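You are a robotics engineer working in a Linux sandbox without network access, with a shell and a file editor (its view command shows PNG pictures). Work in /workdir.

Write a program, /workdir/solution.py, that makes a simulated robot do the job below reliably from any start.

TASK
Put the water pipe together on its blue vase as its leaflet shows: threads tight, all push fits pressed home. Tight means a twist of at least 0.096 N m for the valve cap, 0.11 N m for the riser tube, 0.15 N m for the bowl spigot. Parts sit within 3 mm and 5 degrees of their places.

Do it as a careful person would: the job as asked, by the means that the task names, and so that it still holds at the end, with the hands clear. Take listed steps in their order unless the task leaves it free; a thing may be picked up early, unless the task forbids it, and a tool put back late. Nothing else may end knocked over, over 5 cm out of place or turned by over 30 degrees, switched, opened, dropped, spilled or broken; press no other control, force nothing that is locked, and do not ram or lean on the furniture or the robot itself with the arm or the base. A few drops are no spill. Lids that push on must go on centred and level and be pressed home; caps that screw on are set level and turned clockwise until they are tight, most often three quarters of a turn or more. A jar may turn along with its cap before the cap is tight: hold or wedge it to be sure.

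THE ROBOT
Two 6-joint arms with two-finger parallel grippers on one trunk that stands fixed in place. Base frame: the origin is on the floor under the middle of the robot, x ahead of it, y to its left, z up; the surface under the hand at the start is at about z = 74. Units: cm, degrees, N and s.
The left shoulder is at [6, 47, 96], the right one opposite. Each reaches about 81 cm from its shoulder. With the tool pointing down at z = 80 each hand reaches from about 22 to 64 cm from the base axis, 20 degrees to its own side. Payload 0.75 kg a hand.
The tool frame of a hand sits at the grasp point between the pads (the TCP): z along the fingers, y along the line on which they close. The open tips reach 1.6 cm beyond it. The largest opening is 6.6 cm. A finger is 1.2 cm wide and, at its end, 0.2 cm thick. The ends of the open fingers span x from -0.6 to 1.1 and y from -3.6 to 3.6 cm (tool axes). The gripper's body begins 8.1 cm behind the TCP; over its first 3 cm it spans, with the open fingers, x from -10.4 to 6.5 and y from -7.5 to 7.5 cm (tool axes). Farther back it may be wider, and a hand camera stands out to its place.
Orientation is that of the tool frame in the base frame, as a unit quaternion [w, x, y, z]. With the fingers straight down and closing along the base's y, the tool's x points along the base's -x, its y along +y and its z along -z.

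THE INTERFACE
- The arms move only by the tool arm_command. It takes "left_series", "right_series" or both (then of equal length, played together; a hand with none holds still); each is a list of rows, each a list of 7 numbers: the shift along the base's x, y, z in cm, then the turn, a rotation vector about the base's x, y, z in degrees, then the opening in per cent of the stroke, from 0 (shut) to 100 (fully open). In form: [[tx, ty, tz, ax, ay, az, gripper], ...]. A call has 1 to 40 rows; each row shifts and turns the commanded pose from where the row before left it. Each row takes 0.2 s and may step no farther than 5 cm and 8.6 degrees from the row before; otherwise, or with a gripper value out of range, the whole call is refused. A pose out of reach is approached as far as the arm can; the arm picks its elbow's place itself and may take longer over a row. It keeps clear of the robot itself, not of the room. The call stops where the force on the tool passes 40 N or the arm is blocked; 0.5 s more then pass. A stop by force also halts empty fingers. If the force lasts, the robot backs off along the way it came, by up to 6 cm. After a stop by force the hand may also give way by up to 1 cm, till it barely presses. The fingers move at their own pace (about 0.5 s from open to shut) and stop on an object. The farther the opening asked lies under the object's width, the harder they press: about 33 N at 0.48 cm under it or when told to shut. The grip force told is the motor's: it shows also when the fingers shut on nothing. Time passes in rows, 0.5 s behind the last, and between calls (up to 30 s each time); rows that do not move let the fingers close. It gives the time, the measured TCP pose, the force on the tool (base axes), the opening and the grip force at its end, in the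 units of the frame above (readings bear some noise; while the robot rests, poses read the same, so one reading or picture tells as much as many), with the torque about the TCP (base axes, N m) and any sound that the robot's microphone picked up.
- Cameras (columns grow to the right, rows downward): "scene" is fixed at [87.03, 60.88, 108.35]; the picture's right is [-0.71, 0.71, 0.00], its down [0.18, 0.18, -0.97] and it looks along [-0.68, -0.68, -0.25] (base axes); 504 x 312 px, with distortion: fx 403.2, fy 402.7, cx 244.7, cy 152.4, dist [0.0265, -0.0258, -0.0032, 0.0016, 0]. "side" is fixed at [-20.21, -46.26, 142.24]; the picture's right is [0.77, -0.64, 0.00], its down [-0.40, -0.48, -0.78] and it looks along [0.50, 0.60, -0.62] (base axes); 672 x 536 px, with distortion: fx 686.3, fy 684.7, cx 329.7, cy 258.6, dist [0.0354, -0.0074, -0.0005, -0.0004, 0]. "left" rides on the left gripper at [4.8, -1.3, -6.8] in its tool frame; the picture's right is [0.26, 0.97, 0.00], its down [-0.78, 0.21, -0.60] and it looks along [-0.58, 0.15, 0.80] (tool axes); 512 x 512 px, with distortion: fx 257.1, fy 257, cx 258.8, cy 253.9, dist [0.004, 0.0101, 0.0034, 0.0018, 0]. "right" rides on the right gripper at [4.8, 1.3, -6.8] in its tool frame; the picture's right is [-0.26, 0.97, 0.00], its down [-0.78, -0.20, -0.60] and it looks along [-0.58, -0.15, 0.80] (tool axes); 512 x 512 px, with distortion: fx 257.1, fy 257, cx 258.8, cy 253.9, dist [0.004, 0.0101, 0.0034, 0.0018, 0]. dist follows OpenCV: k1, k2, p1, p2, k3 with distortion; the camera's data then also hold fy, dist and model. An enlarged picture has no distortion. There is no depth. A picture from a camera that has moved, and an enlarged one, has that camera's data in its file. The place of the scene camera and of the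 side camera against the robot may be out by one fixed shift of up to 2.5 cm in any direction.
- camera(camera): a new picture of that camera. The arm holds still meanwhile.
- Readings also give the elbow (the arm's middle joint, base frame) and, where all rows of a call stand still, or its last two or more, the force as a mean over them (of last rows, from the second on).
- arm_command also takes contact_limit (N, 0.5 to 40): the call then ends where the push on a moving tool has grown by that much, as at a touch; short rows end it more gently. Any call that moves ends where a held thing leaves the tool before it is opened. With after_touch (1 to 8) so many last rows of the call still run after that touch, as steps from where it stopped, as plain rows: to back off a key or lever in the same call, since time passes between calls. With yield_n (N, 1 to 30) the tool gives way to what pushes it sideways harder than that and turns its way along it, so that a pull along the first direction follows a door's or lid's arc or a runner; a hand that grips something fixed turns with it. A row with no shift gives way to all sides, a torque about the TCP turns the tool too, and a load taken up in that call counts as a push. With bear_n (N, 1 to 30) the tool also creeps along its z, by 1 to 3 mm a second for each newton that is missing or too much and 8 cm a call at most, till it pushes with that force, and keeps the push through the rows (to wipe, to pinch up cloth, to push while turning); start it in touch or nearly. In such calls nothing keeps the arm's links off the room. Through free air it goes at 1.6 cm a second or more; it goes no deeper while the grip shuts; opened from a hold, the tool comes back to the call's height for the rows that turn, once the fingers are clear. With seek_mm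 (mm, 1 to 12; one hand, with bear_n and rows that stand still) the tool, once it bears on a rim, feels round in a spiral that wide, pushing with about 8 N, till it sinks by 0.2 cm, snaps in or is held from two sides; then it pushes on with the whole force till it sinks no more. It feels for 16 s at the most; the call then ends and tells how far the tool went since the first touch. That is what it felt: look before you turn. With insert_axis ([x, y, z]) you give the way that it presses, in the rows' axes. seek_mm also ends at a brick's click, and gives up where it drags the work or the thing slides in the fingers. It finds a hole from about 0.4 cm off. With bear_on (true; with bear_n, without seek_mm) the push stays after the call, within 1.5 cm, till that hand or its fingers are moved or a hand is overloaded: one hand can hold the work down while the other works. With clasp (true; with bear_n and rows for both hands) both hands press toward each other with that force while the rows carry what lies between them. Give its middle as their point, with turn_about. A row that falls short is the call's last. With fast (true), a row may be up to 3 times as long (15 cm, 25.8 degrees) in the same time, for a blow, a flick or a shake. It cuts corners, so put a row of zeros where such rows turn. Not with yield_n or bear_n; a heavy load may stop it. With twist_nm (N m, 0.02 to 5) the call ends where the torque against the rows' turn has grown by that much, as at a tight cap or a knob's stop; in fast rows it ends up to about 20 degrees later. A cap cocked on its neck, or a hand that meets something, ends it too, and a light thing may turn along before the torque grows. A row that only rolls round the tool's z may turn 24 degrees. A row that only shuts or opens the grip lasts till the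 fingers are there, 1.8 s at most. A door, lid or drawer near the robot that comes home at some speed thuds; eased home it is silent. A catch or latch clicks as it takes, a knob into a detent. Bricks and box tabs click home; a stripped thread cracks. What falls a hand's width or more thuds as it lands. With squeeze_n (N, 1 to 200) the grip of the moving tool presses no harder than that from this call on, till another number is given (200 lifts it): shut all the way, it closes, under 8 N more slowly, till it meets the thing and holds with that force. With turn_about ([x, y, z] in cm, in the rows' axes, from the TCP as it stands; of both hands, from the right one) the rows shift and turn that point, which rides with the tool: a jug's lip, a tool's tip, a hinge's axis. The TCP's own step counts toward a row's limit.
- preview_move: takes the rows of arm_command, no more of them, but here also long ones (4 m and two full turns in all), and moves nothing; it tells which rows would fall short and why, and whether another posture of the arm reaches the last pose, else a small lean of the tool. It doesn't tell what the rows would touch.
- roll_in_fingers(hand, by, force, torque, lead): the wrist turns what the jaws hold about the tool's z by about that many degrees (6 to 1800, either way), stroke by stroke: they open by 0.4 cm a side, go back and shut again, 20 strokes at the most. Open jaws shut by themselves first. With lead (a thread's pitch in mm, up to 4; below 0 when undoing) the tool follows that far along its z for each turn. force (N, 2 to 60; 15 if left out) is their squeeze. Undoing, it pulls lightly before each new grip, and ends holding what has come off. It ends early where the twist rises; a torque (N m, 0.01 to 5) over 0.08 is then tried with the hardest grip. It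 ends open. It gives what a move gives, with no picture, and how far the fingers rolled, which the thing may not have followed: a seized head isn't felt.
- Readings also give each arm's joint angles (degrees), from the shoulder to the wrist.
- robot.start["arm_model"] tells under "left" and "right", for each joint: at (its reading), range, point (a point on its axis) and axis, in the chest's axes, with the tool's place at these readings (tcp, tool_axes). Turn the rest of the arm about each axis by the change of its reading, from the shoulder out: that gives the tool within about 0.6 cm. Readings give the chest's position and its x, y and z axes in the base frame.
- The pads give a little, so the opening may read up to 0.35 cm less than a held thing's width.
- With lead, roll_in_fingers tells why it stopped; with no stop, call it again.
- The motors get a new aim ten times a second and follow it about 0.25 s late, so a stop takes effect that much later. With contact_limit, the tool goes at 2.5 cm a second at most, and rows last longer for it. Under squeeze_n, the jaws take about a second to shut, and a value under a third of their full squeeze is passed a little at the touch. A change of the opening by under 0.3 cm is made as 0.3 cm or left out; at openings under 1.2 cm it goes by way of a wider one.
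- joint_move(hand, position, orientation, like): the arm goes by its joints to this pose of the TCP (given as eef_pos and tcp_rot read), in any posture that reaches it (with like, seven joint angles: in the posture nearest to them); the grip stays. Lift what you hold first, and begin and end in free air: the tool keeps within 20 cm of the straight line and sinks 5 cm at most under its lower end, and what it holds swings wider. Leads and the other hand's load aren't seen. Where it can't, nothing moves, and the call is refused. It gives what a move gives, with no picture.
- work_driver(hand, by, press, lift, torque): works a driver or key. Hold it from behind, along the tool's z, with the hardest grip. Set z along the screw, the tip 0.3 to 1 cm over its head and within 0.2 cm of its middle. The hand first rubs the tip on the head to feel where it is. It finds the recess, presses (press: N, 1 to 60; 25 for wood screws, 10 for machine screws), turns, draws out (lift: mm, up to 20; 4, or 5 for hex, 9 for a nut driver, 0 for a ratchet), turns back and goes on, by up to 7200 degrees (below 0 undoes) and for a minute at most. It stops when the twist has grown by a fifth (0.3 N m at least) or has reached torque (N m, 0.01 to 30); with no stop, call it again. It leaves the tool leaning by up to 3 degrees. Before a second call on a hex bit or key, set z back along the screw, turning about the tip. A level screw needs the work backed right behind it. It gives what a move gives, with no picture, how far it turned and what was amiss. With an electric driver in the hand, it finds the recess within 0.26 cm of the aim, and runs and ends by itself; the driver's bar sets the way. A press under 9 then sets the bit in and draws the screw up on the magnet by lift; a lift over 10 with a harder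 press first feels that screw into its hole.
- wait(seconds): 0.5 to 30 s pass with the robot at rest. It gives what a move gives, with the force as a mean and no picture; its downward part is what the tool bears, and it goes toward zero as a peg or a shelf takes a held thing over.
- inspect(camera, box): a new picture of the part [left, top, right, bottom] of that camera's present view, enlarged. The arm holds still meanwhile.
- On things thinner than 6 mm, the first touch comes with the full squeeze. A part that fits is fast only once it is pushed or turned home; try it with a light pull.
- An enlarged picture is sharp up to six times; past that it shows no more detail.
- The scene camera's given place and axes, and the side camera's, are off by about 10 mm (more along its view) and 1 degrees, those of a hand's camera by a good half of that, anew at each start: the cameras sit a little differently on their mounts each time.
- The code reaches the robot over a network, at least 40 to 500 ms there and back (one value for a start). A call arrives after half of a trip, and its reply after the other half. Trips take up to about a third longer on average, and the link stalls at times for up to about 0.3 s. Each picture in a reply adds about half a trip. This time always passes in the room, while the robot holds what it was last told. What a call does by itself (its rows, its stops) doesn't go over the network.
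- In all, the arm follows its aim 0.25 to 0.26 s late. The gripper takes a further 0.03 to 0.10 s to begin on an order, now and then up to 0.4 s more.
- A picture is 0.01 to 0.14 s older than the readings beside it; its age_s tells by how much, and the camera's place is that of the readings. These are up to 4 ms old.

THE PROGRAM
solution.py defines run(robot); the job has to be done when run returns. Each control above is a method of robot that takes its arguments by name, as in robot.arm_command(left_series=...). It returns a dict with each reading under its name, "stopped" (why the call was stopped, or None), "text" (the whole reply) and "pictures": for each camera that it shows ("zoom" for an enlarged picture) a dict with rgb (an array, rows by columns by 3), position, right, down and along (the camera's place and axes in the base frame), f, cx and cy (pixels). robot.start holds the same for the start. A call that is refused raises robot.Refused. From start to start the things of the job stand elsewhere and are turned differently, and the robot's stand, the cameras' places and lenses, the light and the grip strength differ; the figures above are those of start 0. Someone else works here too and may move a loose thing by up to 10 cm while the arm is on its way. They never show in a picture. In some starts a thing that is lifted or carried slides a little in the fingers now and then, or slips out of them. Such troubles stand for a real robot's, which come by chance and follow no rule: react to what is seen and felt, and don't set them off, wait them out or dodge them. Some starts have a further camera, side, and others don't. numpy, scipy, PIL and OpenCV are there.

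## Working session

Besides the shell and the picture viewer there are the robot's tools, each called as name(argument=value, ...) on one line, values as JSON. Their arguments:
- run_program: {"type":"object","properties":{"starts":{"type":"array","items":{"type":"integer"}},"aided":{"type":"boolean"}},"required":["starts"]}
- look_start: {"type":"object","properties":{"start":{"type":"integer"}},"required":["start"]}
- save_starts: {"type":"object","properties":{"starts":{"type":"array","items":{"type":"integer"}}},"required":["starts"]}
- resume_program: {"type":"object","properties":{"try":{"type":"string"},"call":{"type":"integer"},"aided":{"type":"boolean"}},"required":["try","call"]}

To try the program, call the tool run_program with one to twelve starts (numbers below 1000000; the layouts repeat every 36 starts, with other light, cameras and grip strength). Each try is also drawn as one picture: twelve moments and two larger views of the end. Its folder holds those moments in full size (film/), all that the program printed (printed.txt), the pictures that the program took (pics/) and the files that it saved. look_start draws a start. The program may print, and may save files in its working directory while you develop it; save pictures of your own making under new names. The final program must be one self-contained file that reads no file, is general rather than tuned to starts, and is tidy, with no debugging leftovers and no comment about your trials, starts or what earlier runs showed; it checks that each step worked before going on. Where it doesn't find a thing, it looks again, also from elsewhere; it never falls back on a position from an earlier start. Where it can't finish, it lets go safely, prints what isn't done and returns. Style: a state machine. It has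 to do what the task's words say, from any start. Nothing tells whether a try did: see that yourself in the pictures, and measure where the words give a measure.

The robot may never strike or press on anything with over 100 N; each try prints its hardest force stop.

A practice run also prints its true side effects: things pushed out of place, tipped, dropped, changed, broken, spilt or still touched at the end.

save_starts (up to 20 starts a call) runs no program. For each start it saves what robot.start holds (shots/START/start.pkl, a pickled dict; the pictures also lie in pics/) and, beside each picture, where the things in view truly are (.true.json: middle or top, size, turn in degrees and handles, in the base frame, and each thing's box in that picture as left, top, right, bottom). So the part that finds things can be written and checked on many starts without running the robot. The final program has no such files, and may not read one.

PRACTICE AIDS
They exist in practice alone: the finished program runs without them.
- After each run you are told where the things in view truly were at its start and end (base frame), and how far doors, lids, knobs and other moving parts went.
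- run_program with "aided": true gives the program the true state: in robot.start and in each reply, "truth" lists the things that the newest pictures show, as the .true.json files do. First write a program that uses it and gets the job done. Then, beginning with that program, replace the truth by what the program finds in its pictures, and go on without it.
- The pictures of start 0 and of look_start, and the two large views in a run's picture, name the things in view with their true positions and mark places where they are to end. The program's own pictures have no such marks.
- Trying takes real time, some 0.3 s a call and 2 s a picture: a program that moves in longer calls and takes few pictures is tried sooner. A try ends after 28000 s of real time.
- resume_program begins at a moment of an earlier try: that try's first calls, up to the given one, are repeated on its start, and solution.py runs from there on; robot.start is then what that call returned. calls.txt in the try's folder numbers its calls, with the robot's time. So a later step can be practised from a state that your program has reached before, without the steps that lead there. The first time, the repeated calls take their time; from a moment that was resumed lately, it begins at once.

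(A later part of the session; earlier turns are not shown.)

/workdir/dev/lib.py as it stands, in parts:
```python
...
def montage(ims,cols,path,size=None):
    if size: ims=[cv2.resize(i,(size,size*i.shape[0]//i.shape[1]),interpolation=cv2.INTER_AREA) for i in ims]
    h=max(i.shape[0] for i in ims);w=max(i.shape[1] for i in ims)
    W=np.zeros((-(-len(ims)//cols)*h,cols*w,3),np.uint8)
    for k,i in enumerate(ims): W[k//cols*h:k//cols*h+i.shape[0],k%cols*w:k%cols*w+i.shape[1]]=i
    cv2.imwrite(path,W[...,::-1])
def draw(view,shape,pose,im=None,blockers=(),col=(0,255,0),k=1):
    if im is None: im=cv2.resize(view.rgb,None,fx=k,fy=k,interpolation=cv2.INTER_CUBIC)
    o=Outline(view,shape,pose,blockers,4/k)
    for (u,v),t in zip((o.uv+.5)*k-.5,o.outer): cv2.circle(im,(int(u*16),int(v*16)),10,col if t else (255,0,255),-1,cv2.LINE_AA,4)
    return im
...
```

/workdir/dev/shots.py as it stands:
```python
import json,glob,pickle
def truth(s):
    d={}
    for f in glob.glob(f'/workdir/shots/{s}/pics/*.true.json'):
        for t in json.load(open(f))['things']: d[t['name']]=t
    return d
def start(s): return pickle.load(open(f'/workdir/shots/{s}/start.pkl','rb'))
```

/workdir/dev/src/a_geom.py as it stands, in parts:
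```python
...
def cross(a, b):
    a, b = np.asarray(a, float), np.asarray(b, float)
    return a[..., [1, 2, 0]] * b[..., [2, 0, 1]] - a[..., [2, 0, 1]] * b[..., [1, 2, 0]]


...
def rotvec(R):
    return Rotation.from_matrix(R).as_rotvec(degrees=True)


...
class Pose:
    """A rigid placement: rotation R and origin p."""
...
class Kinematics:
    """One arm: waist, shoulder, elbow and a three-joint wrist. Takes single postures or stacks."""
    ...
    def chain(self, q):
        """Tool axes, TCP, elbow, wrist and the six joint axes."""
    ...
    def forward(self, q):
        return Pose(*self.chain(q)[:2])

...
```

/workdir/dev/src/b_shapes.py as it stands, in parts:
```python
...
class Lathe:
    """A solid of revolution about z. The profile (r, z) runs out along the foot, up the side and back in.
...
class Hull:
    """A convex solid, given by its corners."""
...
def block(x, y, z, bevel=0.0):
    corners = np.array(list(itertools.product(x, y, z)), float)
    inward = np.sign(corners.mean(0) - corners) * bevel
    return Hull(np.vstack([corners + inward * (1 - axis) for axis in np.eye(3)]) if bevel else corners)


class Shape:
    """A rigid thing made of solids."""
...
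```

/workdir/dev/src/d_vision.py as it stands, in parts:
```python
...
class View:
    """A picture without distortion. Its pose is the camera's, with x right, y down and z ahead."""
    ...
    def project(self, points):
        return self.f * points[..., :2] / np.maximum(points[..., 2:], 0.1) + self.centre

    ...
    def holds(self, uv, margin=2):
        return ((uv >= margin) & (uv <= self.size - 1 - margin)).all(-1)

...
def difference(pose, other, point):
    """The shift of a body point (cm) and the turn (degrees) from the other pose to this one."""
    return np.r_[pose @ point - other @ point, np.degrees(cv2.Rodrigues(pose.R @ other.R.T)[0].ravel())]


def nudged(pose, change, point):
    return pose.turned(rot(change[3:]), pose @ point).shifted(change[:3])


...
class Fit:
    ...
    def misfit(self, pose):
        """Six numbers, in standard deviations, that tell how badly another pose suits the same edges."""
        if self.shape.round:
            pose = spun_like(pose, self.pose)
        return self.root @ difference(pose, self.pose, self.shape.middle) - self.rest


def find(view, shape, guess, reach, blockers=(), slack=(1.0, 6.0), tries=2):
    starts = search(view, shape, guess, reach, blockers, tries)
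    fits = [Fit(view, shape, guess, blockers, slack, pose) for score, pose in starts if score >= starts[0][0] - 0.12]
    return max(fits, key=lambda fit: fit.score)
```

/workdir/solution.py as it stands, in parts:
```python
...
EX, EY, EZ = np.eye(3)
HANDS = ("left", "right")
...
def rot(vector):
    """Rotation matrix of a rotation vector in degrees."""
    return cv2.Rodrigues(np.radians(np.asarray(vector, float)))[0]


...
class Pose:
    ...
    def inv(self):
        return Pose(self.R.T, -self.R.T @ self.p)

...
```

View /workdir/pics/m2.png

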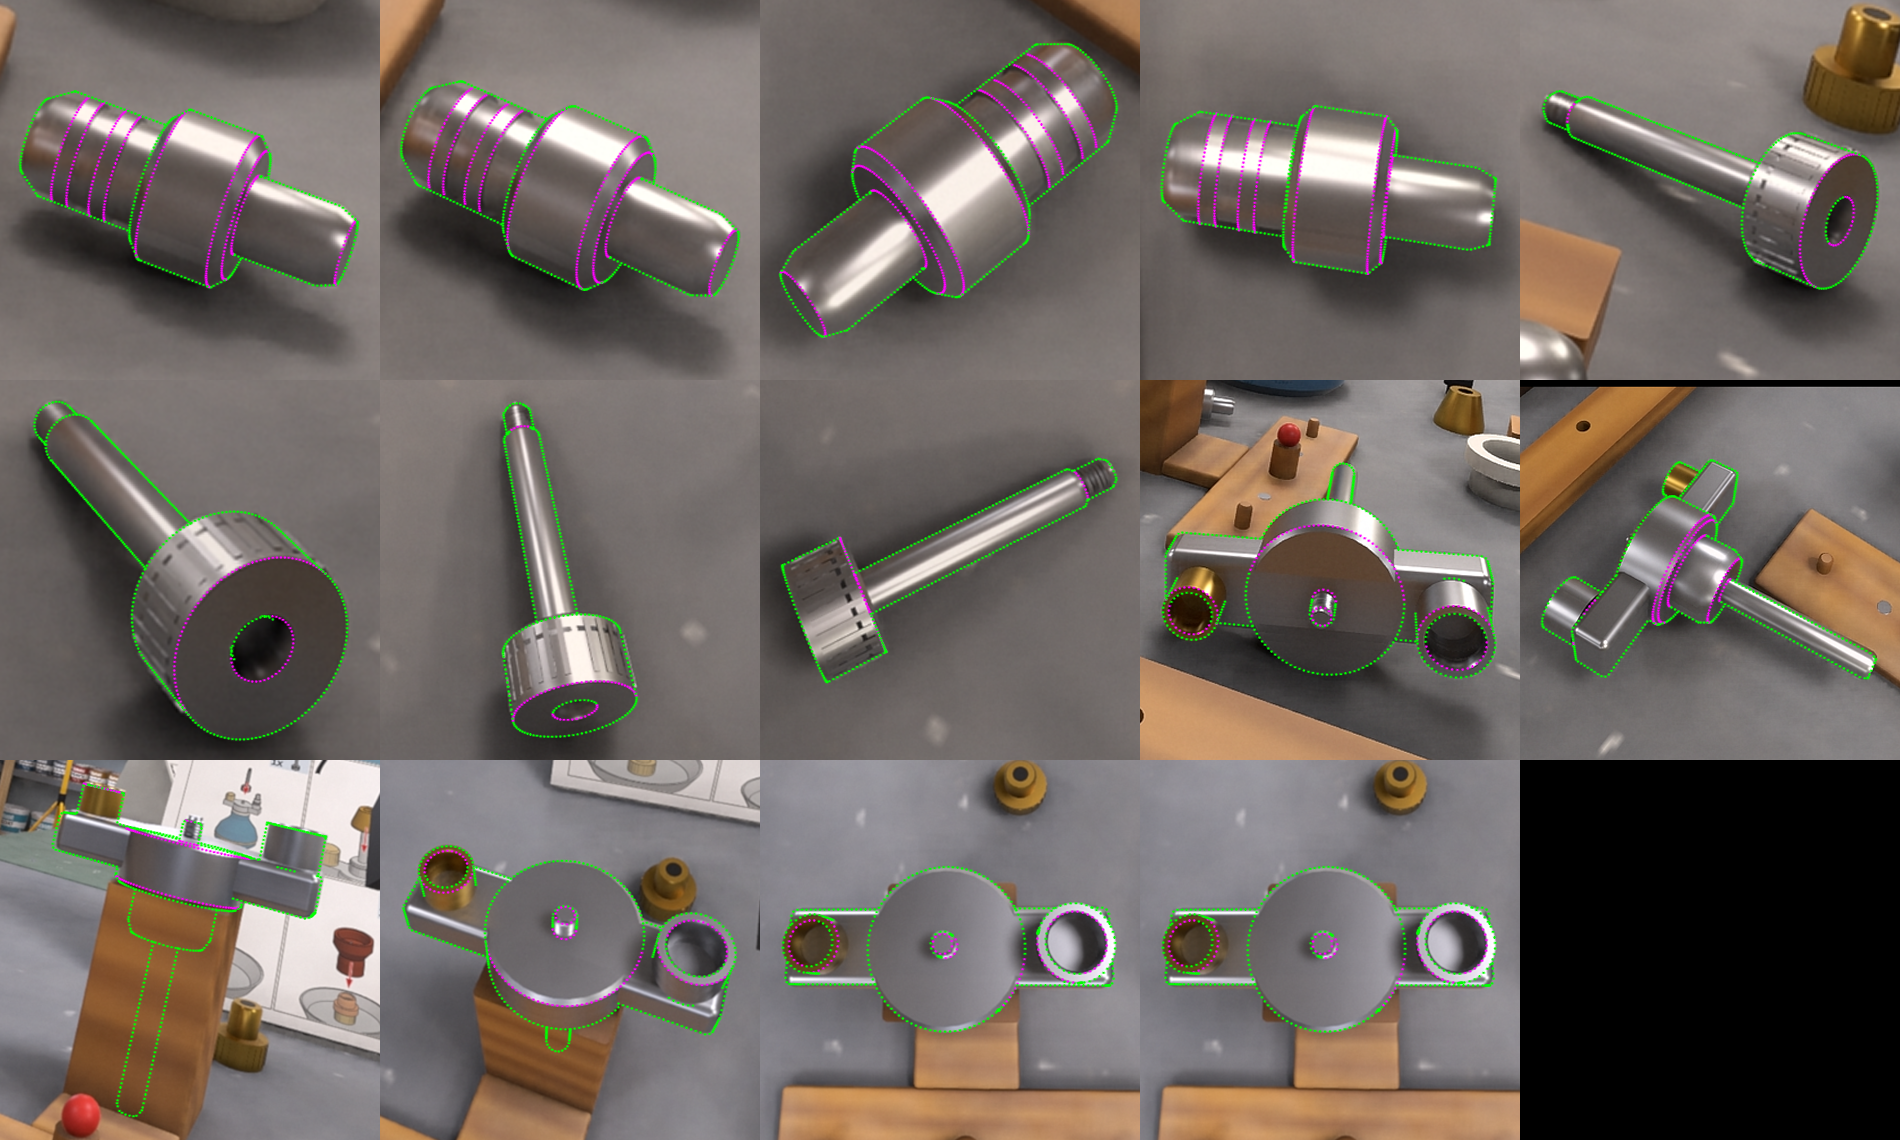

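```bash
cd /workdir/dev; cat > src/c_parts.py <<'E'


# ---------------------------------------------------------------- the kit (cm; z runs up each part as it is fitted)

S = SOFT
PORT = 4.11
SHAPES = {
    "vase": Shape(Lathe([(0, 0), (5.05, 0), (5.89, 0.85, S), (6.02, 2.7, S), (5.35, 5.0, S), (3.74, 6.98, S),
                         (2.635, 8.61), (2.635, 10.5), (2.195, 10.5), (2.15, 10.2, S), (2.15, 8.0, S), (0, 8.0)],
                        marks=[(6.02, 1.98), (6.05, 2.62)])),
    "white seal": Shape(Lathe([(1.7, 0), (2.05, 0), (2.125, 0.2, S), (2.125, 1.6), (2.65, 1.6), (2.65, 2.5),
                               (1.8, 2.5), (1.7, 2.2, S)])),
    "hub": Shape(Lathe([(0, 0), (0.42, 0), (0.5, 0.2, S), (0.5, 6.68), (1.5, 6.68), (1.69, 7.08, S), (1.69, 8.5),
                        (2.44, 8.5), (2.595, 8.66), (2.595, 10.6), (0.39, 10.6), (0.39, 11.35, S), (0.3, 11.45),
                        (0, 11.45)]),
                 block((-5.37, 5.37), (-1.2, 1.2), (9.02, 10.59), 0.12),
                 Lathe([(0, 10.6), (0.89, 10.6), (0.89, 11.92), (0.7, 11.92), (0.7, 10.7, S), (0, 10.7)], (-PORT, 0)),
                 Lathe([(0, 10.6), (1.15, 10.6), (1.15, 12.11), (0.9, 12.11), (0.9, 10.7, S), (0, 10.7)], (PORT, 0))),
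    "ball": Shape(Lathe([(0.6 * math.sin(a), 0.6 - 0.6 * math.cos(a), S) for a in np.linspace(0, math.pi, 13)])),
    "black seal": Shape(Lathe([(0.5, 0), (0.75, 0), (0.812, 0.2, S), (0.812, 1.0), (1.148, 1.0), (1.148, 1.8),
                               (0.612, 1.8), (0.5, 1.5, S)])),
    "valve cap": Shape(Lathe([(0, 0), (1.29, 0), (1.29, 1.8), (1.095, 2.0), (0, 2.0)])),
    "hose spigot": Shape(Lathe([(0, 0), (0.39, 0), (0.49, 0.23, S), (0.49, 1.3), (0.8, 1.3), (0.94, 1.44), (0.94, 2.36),
                                (0.8, 2.5), (0.66, 2.5), (0.66, 3.81, S), (0.48, 4.1), (0, 4.1)],
                               marks=[(0.685, z) for z in (2.89, 3.09, 3.39, 3.59)])),
    "riser": Shape(Lathe([(0, 0.9), (0.4, 0.9, S), (0.4, 0.2, S), (0.5, 0), (1.396, 0), (1.396, 1.5), (0.496, 1.5),
                          (0.496, 7.39, S), (0.39, 7.51), (0.39, 8.25, S), (0.28, 8.4), (0, 8.4)])),
    "collar": Shape(Lathe([(0.53, 0), (1.783, 0), (1.783, 0.31, S), (1.095, 2.6), (0.53, 2.6)])),
    "bead": Shape(Lathe([(0.54, 0.2, S), (0.63, 0), (1.08, 0), (1.76, 0.7, S), (1.91, 1.5, S), (1.76, 2.3, S),
                         (1.08, 3.0), (0.63, 3.0), (0.54, 2.8, S)])),
    "dish": Shape(Lathe([(0.54, 0), (4.98, 0), (5.99, 1.59), (5.72, 1.59), (4.79, 0.26), (0.54, 0.26)])),
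    "bowl spigot": Shape(Lathe([(0, 0.9), (0.4, 0.9, S), (0.4, 0.2, S), (0.5, 0), (1.348, 0), (1.348, 1.3), (0.79, 1.3),
                                (0.79, 2.6, S), (0.694, 2.8), (0, 2.8)], marks=[(0.393, 2.81)])),
    "orange seal": Shape(Lathe([(0.815, 0), (1.597, 0), (1.597, 0.79), (1.177, 0.79), (1.177, 1.68, S), (1.08, 2.0),
                                (0.815, 2.0)])),
    "head": Shape(Lathe([(0, 0), (1.787, 0), (1.787, 1.77, S), (1.688, 2.4), (2.687, 3.8), (2.687, 5.2), (2.228, 5.2),
                         (2.228, 3.7), (0, 3.7)])),
    "lid": Shape(Lathe([(0, 0), (2.05, 0), (2.05, 0.65), (2.8, 0.65), (2.8, 0.95), (1.73, 1.58, S), (0.4, 1.62),
                        (0.4, 2.09), (0.57, 2.09), (0.885, 2.39), (0.885, 2.98), (0.6, 3.29), (0, 3.29)])),
}
RACK = Shape(block((-2.6, 2.6), (-8.0, 8.0), (0, 0.8)), block((2.6, 5.7), (-2.0, 2.0), (0, 0.8)),
             block((5.7, 10.3), (-2.3, 2.3), (0, 8.7)),
             Lathe([(0, 0.8), (0.65, 0.8), (0.65, 2.35), (0, 2.35)]),
             *(Lathe([(0, 0.8), (0.35, 0.8), (0.35, 1.8), (0, 1.8)], (0, y)) for y in (-5.6, 5.6)))
E
cat >> lib.py <<'E'
NAME={'water pipe vase':'vase','large white seal':'white seal','water pipe hub':'hub','valve ball':'ball','small black seal':'black seal','valve cap':'valve cap','hose spigot':'hose spigot','riser tube':'riser','brass collar':'collar','green stem bead':'bead','coal dish':'dish','bowl spigot':'bowl spigot','orange bowl seal':'orange seal','clay pipe head':'head','coal lid':'lid'}
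E
cat > armerr.py <<'E'
from lib import *
out=[]
for r in ('008_start15','010_start4'):
    D,T,am=pickle.load(open(f'../runs/{r}/views.pkl','rb'))
    L={NAME[n]:Pose(p=[*t['centre'][:2],74]) for n,t in T.items() if t['tilt']==0 and 'ball' not in n}
    for V in D:
        v=View.of(V['full']); cam=v.pose
        for it,reach in enumerate((3.5,.7)):
            fits=[]
            for n,P in L.items():
                g=cam.inv@P; m=g@SHAPES[n].middle
                if m[2]<5 or not v.holds(v.project(m),10): continue
                f=find(v,SHAPES[n],g,reach,slack=(2,4) if it==0 else (.3,1))
                if f.score>.5: fits.append((f,P))
            if len(fits)<2: break
            s=least_squares(lambda x:np.concatenate([f.misfit(nudged(v.pose,x,np.zeros(3)).inv@P) for f,P in fits]+[x/[2,2,2,5,5,5]]),np.zeros(6),loss='soft_l1')
            s=least_squares(lambda x:np.concatenate([f.misfit(nudged(v.pose,x,np.zeros(3)).inv@P) for f,P in fits]+[x/[2,2,2,5,5,5]]),s.x,loss='cauchy',f_scale=3)
            cam=nudged(v.pose,s.x,np.zeros(3))
        if len(fits)<4: continue
        tool=Pose(*V['pose']); true=cam@(v.pose.inv@tool)
        print(r[-2:],V['hand'][0],len(fits),f'{np.median(abs(s.fun)):.1f}',V['q'].round(),true.p-tool.p,rotvec(tool.R.T@true.R))
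        out.append((r,V['hand'],V['q'],V['qc'],(v.pose.R,v.pose.p),(cam.R,cam.p),V['pose'],len(fits)))
pickle.dump(out,open('armerr.pkl','wb'))
E
time python3 armerr.py
```

```text
15 l 6 0.4 [ 48.   8. 137.  10. -20.  -6.] [-0.52 -0.46  0.46] [ 0.46 -0.76 -1.39]
15 l 5 0.4 [ 31.  45.  54.  26.  66. -62.] [-0.08 -0.27 -0.15] [-1.85  0.58 -1.52]
15 l 4 0.2 [   7.   32.   89.   48.   80. -122.] [ 0.07 -0.24 -0.24] [ 0.21  2.45 -2.07]
15 l 6 0.3 [ 72.  16. 106. -34.  42.  71.] [-0.61 -0.61  0.43] [ 0.11 -1.04 -1.77]
15 l 5 0.3 [59. 35. 65. -3. 78. 43.] [-0.31 -0.06  0.16] [-0.42 -1.71 -2.19]
15 l 5 0.3 [   5.  -36.  170.   66.   52. -118.] [-0.4   0.21  0.02] [-0.9   1.85 -1.37]
15 l 7 0.4 [ 78.  -6. 137. -30.  28.  52.] [-0.53 -0.73  0.33] [-0.05 -1.07 -1.49]
15 l 4 0.2 [ 61.  16. 101.   4.  60. -45.] [ 0.07 -0.65  0.26] [-1.72  0.43 -1.83]
15 l 4 0.2 [ -10.   16.  117.   48.   73. -131.] [-0.18  0.09 -0.15] [-0.12  2.46 -1.74]
15 l 4 0.3 [   8.    6.  127.   52.   53. -115.] [-0.07 -0.01 -0.19] [-0.7   1.75 -1.43]
15 l 5 0.5 [ 52.  -5. 135. -13.  22.  22.] [-0.23 -0.54  0.26] [-0.44 -1.   -1.33]
15 l 7 0.3 [ 55.  35.  70. -12.  86. -54.] [ 0.06 -0.57  0.02] [-2.27  0.59 -2.56]
15 l 4 0.2 [ 43. -23. 152.  22.  27. -38.] [-0.02 -0.25  0.38] [-1.39 -0.06 -1.32]
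15 l 4 0.3 [ 54.   2. 118.   0.  57.   4.] [ 0.11 -0.32  0.19] [-1.43 -0.71 -1.8 ]
15 r 4 0.5 [ 82.  51.  58. -56.  82. 106.] [-0.62  1.17  0.37] [-2.39  0.26  1.53]
15 r 5 0.4 [   0.  -22.  164.   74.   47. -128.] [-0.26 -0.26 -0.01] [2.47 1.49 1.14]
15 r 6 0.5 [ 79.  24.  95. -32.  66. 105.] [-0.53  1.05  0.2 ] [-2.7   0.28  1.38]
15 r 6 0.5 [58. 25. 87. -5. 67. 66.] [0.   0.87 0.12] [-2.64 -1.74  1.26]
15 r 5 0.4 [   2.   38.   81.   45.   86. -122.] [-0.23  0.24 -0.11] [2.5  1.39 1.26]
15 r 5 0.5 [52. 30. 74. -2. 73. 28.] [0.05 1.06 0.16] [-0.97 -3.14  1.43]
15 r 5 0.4 [ 72.  59.  42. -46. 103. 113.] [-0.26  0.67  0.2 ] [-2.61  0.72  1.6 ]
15 r 6 0.5 [ 69.  23.  98. -32.  68. 111.] [-0.25  0.93  0.06] [-2.33  0.59  1.41]
15 r 6 0.4 [49. 20. 92. -5. 69. 78.] [0.22 0.79 0.04] [-1.99 -1.13  1.26]
15 r 4 0.3 [   9.   19.  112.   48.   73. -130.] [-0.25  0.18 -0.17] [2.26 1.45 1.24]
15 r 5 0.3 [ 87.  18. 104. -33.  58.  97.] [-0.77  1.23  0.17] [-2.64 -0.3   1.37]
15 r 6 0.6 [ 61.  21.  95.   1.  61. -14.] [-0.45  1.4   0.24] [ 1.13 -3.14  1.3 ]
15 r 7 0.3 [ 20.  -7. 138.  40.  46. -98.] [-0.02  0.3   0.22] [3.02 0.09 1.2 ]
15 r 5 0.3 [ 54.   0. 120.  -1.  56.   6.] [-0.    1.27  0.36] [-0.28 -2.84  1.36]
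t4 l 4 0.4 [ -13.   47.   66.   45.   99. -125.] [0.63 1.14 0.33] [-3.55 -1.98 -0.2 ]
t4 l 4 0.2 [ 18.   0. 121.  32.  42. -66.] [-0.03  0.45  0.52] [-1.41 -2.64 -2.75]
t4 l 4 0.2 [   1.    5.  117.   32.   66. -110.] [0.07 0.43 0.33] [-3.22 -2.37 -1.76]
t4 l 4 0.4 [ 31.   6. 109.   4.  62. -47.] [-0.7  -0.18  0.02] [-0.19 -3.32 -2.2 ]
t4 l 7 0.4 [ 42.  23.  84.  -9.  86. -34.] [-0.76 -0.1  -0.12] [ 1.34 -3.09 -1.  ]
real	0m16.665s
user	0m15.448s
sys	0m1.253s
```

```bash
cd /workdir/dev; cat > armfit.py <<'E'
from lib import *
import shots
O=pickle.load(open('armerr.pkl','rb'))
for h in HANDS:
    k=Kinematics(shots.start(15),h); D=[o for o in O if o[1]==h and '15' in o[0]]
    C=Pose(*D[0][6]).inv@Pose(*D[0][4])
    def feats(o):
        q=o[2]; R,tcp,el,wr,ax=k.chain(q); on=[k.shoulder,k.shoulder,el,wr,wr,wr]
        ms=[((k.shoulder+el)/2,.8,1),((el+wr)/2,.7,2),(Pose(R,tcp)@np.array([-1.2,0,-12.]),.9,5)]
        return np.array([sum(m*cross(c-on[j],-EZ)@ax[j] for c,m,l in ms if l>=j) for j in range(6)])*.098
    G=[feats(o) for o in D]
    B={'off':(6,3),'mount':(6,.6),'grav':(6,.5),'gsign':(6,.5),'dir':(6,.3),'base':(6,.5),'gain':(6,.5)}
    for use in (['off'],['off','mount'],['off','mount','grav'],['off','mount','grav','dir'],['off','mount','grav','gsign'],['off','mount','grav','base'],['off','mount','grav','gain'],list(B)):
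        def split(x):
            d={};i=0
            for b in B:
                d[b]=x[i:i+B[b][0]] if b in use else np.zeros(B[b][0]); i+=B[b][0]*(b in use)
            return d
        def res(x):
            d=split(x); r=[]
            for o,g in zip(D,G):
                q=o[2]; dq=d['off']+d['grav']*g+d['gsign']*np.tanh(g/.05)+d['dir']*np.tanh((o[3]-q-[0,-.85,-.4,0,0,0])/.15)+d['gain']*(q-[40,20,100,0,60,0])/60
                P=Pose(rot(d['base'][3:]),d['base'][:3]+k.shoulder)@Pose(p=-k.shoulder)@k.forward(q+dq)@k.forward(q).inv@Pose(*o[4])@Pose(rot(d['mount'][3:]),d['mount'][:3])
                r.append(difference(P,Pose(*o[5]),np.array([0,-9,25.]))/[.05,.05,.05,.2,.2,.2])
            return np.concatenate(r+[d[b]/B[b][1] for b in use])
        s=least_squares(res,np.zeros(sum(B[b][0] for b in use)))
        r=s.fun[:6*len(D)].reshape(-1,6)*[.05,.05,.05,.2,.2,.2]
        print(h,use[-1],round(s.cost),r.std(0),{b:v for b,v in split(s.x).items() if b in (use[-1],) or len(use) in (3,7) and b in use})
E
python3 armfit.py
```

```text
left off 297 [0.14 0.17 0.13 0.21 0.25 0.23] {'off': array([ 0.57, -0.22,  0.17, -1.28, -1.06,  2.95])}
left mount 125 [0.06 0.13 0.09 0.3  0.26 0.24] {'mount': array([-0.11,  0.17, -0.19,  0.05,  0.68,  0.26])}
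left grav 101 [0.06 0.12 0.08 0.25 0.22 0.18] {'off': array([ 0.87, -0.12, -0.44, -1.3 , -0.91,  3.04]), 'mount': array([-0.09,  0.15, -0.12, -0.04,  0.66,  0.28]), 'grav': array([ 0.  ,  0.02,  0.12,  0.79,  0.22, -0.  ])}
left dir 89 [0.07 0.1  0.06 0.28 0.24 0.17] {'dir': array([ 0.02, -0.05,  0.09,  0.02,  0.07,  0.02])}
left gsign 99 [0.06 0.11 0.08 0.26 0.21 0.17] {'gsign': array([ 0.  , -0.  , -0.01, -0.12, -0.01, -0.08])}
left base 48 [0.05 0.06 0.07 0.2  0.15 0.17] {'base': array([-0.69, -0.08,  0.  ,  0.34,  0.26, -0.01])}
left gain 96 [0.07 0.11 0.08 0.27 0.22 0.18] {'gain': array([ 0.18,  0.05, -0.  , -0.05,  0.03,  0.17])}
left gain 39 [0.04 0.05 0.06 0.19 0.15 0.14] {'off': array([ 0.45, -0.25, -0.94, -1.48, -0.66,  2.83]), 'mount': array([ 0.22,  0.16, -0.06,  0.04,  0.49,  0.18]), 'grav': array([-0.  ,  0.04,  0.02, -0.12, -0.37, -0.  ]), 'gsign': array([-0.  , -0.01, -0.03,  0.  ,  0.09,  0.01]), 'dir': array([-0.01, -0.08,  0.01, -0.01, -0.  , -0.02]), 'base': array([-0.72, -0.08,  0.01,  0.53,  0.43, -0.01]), 'gain': array([-0.21, -0.23,  0.11,  0.14, -0.  ,  0.02])}
right off 516 [0.18 0.3  0.12 0.39 0.33 0.36] {'off': array([ 0.75, -0.29, -0.12, -0.28, -2.03,  1.97])}
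right mount 265 [0.09 0.21 0.11 0.31 0.31 0.08] {'mount': array([ 0.36,  0.22, -0.  , -0.57, -0.38, -0.02])}
right grav 199 [0.08 0.18 0.13 0.23 0.3  0.14] {'off': array([ 0.78, -0.82, -0.89, -0.16, -3.01,  1.92]), 'mount': array([ 0.41,  0.17,  0.1 , -0.73, -0.36, -0.02]), 'grav': array([-0.  ,  0.01,  0.59,  0.91, -0.68, -0.02])}
right dir 170 [0.08 0.15 0.12 0.25 0.32 0.13] {'dir': array([ 0.19, -0.17, -0.06,  0.33, -0.11,  0.25])}
right gsign 198 [0.08 0.18 0.12 0.22 0.3  0.15] {'gsign': array([ 0.  , -0.02, -0.03,  0.03, -0.05, -0.3 ])}
right base 26 [0.03 0.02 0.05 0.17 0.16 0.07] {'base': array([-1.02, -0.04,  0.14, -0.1 ,  0.21,  0.  ])}
right gain 143 [0.1  0.11 0.12 0.24 0.29 0.18] {'gain': array([ 0.56, -0.11, -0.01,  0.05,  0.63,  0.18])}
right gain 24 [0.03 0.02 0.05 0.16 0.16 0.08] {'off': array([-0.03, -0.23,  0.36, -0.26, -2.65,  1.3 ]), 'mount': array([ 0.21,  0.19,  0.3 , -0.45, -0.14, -0.05]), 'grav': array([-0.  ,  0.04, -0.25, -0.09,  0.28,  0.  ]), 'gsign': array([ 0.  , -0.01,  0.01, -0.02, -0.03,  0.03]), 'dir': array([ 0.01, -0.03, -0.03,  0.  ,  0.04, -0.01]), 'base': array([-1.04, -0.01,  0.15, -0.16,  0.3 , -0.  ]), 'gain': array([-0.02, -0.28, -0.01,  0.11, -0.06,  0.03])}
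```

```bash
cd /workdir/dev
cat > calfinger.py <<'E'
from lib import *
import shots
def read_pose(r,h):
    q=r[h+'_tcp_rot']; return Pose(Rotation.from_quat([q[1],q[2],q[3],q[0]]).as_matrix(),r[h+'_eef_pos'])
ST=[shots.start(s) for s in sorted(map(int,os.listdir('../shots')))]
MOUNT={}
for h in HANDS:
    L=[read_pose(s,h).inv@View.of(s['pictures'][h]).pose for s in ST]
    MOUNT[h]=Pose(Rotation.from_matrix([l.R for l in L]).mean().as_matrix(),np.mean([l.p for l in L],0)); print(h,MOUNT[h].p.tolist(),MOUNT[h].R.round(4).tolist(),np.std([l.p for l in L],0))
F,G,J=pickle.load(open('../runs/010_start4/more.pkl','rb'))
def fingers(w,zt=1.6,x0=-.3,x1=.9,y0=0,y1=.2,X0=-2.2,X1=2.2,Y0=.45,Y1=2.0):
    return Shape(*[Hull([(x,s*(w/2+y),zt) for x in(x0,x1) for y in (y0,y1)]+[(x,s*(w/2+y),-3.4) for x in(X0,X1) for y in (Y0,Y1)]) for s in (1,-1)])
if __name__=='__main__':
    ims=[]
    for i in (0,1,2,3,8,10):
        h,w,_,full,zoom=F[i]; v=View.of(full); im=(255*(v.rgb/255)**.5).astype(np.uint8)
        ims.append(draw(v,fingers(w),MOUNT[h].inv,im))
    montage(ims,3,'../pics/m2.png')
E
python3 calfinger.py
```

```text
left [4.739491991776395, -1.2554770688745829, -6.761080196991687] [[0.2564, -0.7755, -0.5769], [0.9666, 0.2059, 0.1528], [0.0003, -0.5968, 0.8024]] [0.05 0.05 0.04]
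right [4.751290232792894, 1.2514229734164393, -6.667009927067679] [[-0.2563, -0.7756, -0.5769], [0.9666, -0.2059, -0.1527], [-0.0004, -0.5968, 0.8024]] [0.06 0.04 0.03]
```

View /workdir/pics/m2.png

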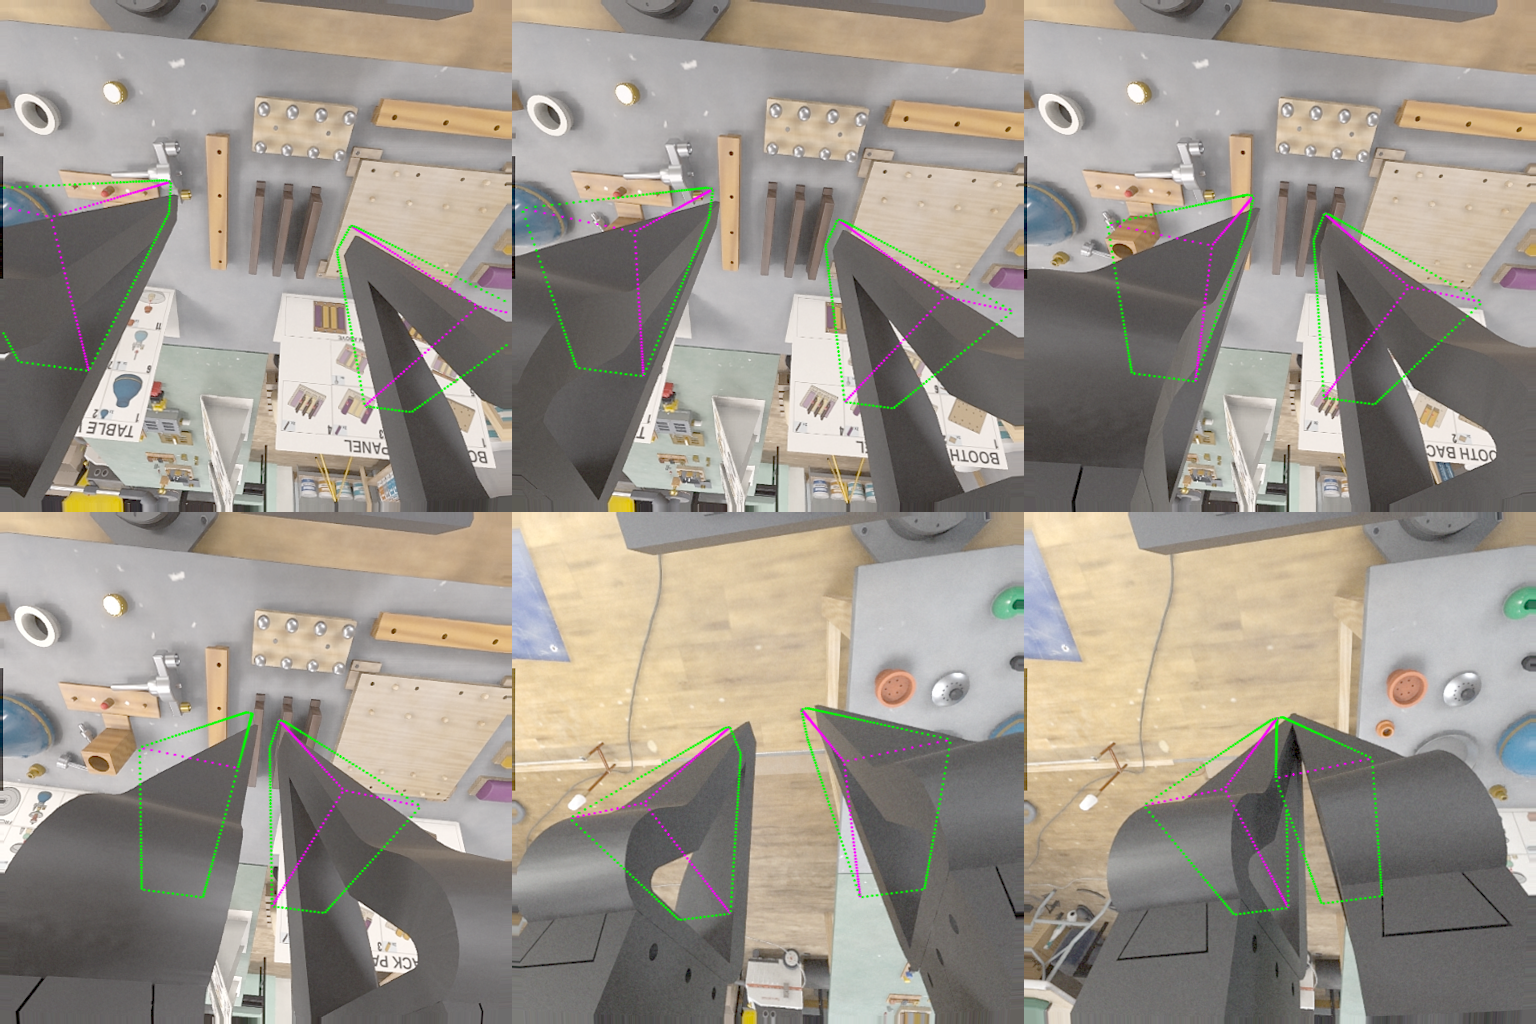

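```bash
cd /workdir; ls -la . dev dev/src dev/exp runs; wc -l dev/src/*.py
```

```text
.:
total 44
drwxr-xr-x  7 agent agent  4096 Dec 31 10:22 .
drwxr-xr-x 22 root  root   4096 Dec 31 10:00 ..
drwxr-xr-x  4 agent agent  4096 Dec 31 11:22 dev
drwxr-xr-x  2 agent agent  4096 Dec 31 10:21 pics
drwxr-xr-x 11 agent agent  4096 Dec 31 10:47 runs
drwxr-xr-x 58 agent agent  4096 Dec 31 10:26 shots
-rw-r--r--  1 agent agent 11687 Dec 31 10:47 solution.py
drwxr-xr-x  3 agent agent  4096 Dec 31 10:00 start0

dev:
total 76
drwxr-xr-x 4 agent agent  4096 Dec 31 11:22 .
drwxr-xr-x 7 agent agent  4096 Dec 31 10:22 ..
-rw-r--r-- 1 agent agent 21649 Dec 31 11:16 armerr.pkl
-rw-r--r-- 1 agent agent  1398 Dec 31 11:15 armerr.py
-rw-r--r-- 1 agent agent  1863 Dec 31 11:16 armfit.py
-rw-r--r-- 1 agent agent  1042 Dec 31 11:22 calfinger.py
-rw-r--r-- 1 agent agent  6461 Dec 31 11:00 calshape.py
drwxr-xr-x 2 agent agent  4096 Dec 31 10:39 exp
-rw-r--r-- 1 agent agent  2054 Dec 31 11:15 lib.py
-rw-r--r-- 1 agent agent   653 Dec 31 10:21 mont.py
-rw-r--r-- 1 agent agent  3019 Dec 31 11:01 shapes.pkl
-rw-r--r-- 1 agent agent   263 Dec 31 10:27 shots.py
drwxr-xr-x 2 agent agent  4096 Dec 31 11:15 src

dev/exp:
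total 20
drwxr-xr-x 2 agent agent 4096 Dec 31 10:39 .
drwxr-xr-x 4 agent agent 4096 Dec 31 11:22 ..
-rw-r--r-- 1 agent agent 1573 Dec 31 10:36 common.py
-rw-r--r-- 1 agent agent 2567 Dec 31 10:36 photos.py
-rw-r--r-- 1 agent agent 3833 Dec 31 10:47 photos2.py

dev/src:
total 40
drwxr-xr-x 2 agent agent  4096 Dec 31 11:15 .
drwxr-xr-x 4 agent agent  4096 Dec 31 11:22 ..
-rw-r--r-- 1 agent agent  6344 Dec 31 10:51 a_geom.py
-rw-r--r-- 1 agent agent  7675 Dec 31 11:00 b_shapes.py
-rw-r--r-- 1 agent agent  3572 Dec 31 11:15 c_parts.py
-rw-r--r-- 1 agent agent 12208 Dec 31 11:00 d_vision.py

runs:
total 44
drwxr-xr-x 11 agent agent 4096 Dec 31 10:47 .
drwxr-xr-x  7 agent agent 4096 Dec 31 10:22 ..
drwxr-xr-x  3 agent agent 4096 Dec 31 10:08 003_start1
drwxr-xr-x  4 agent agent 4096 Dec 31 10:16 004_start0
drwxr-xr-x  4 agent agent 4096 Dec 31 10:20 005_start0
drwxr-xr-x  4 agent agent 4096 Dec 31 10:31 007_start0
drwxr-xr-x  4 agent agent 4096 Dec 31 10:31 007_start4
drwxr-xr-x  4 agent agent 4096 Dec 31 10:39 008_start15
drwxr-xr-x  4 agent agent 4096 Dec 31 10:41 009_start24
drwxr-xr-x  4 agent agent 4096 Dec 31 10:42 009_start32
drwxr-xr-x  4 agent agent 4096 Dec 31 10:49 010_start4
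  166 dev/src/a_geom.py
  157 dev/src/b_shapes.py
   44 dev/src/c_parts.py
  232 dev/src/d_vision.py
  599 total
```

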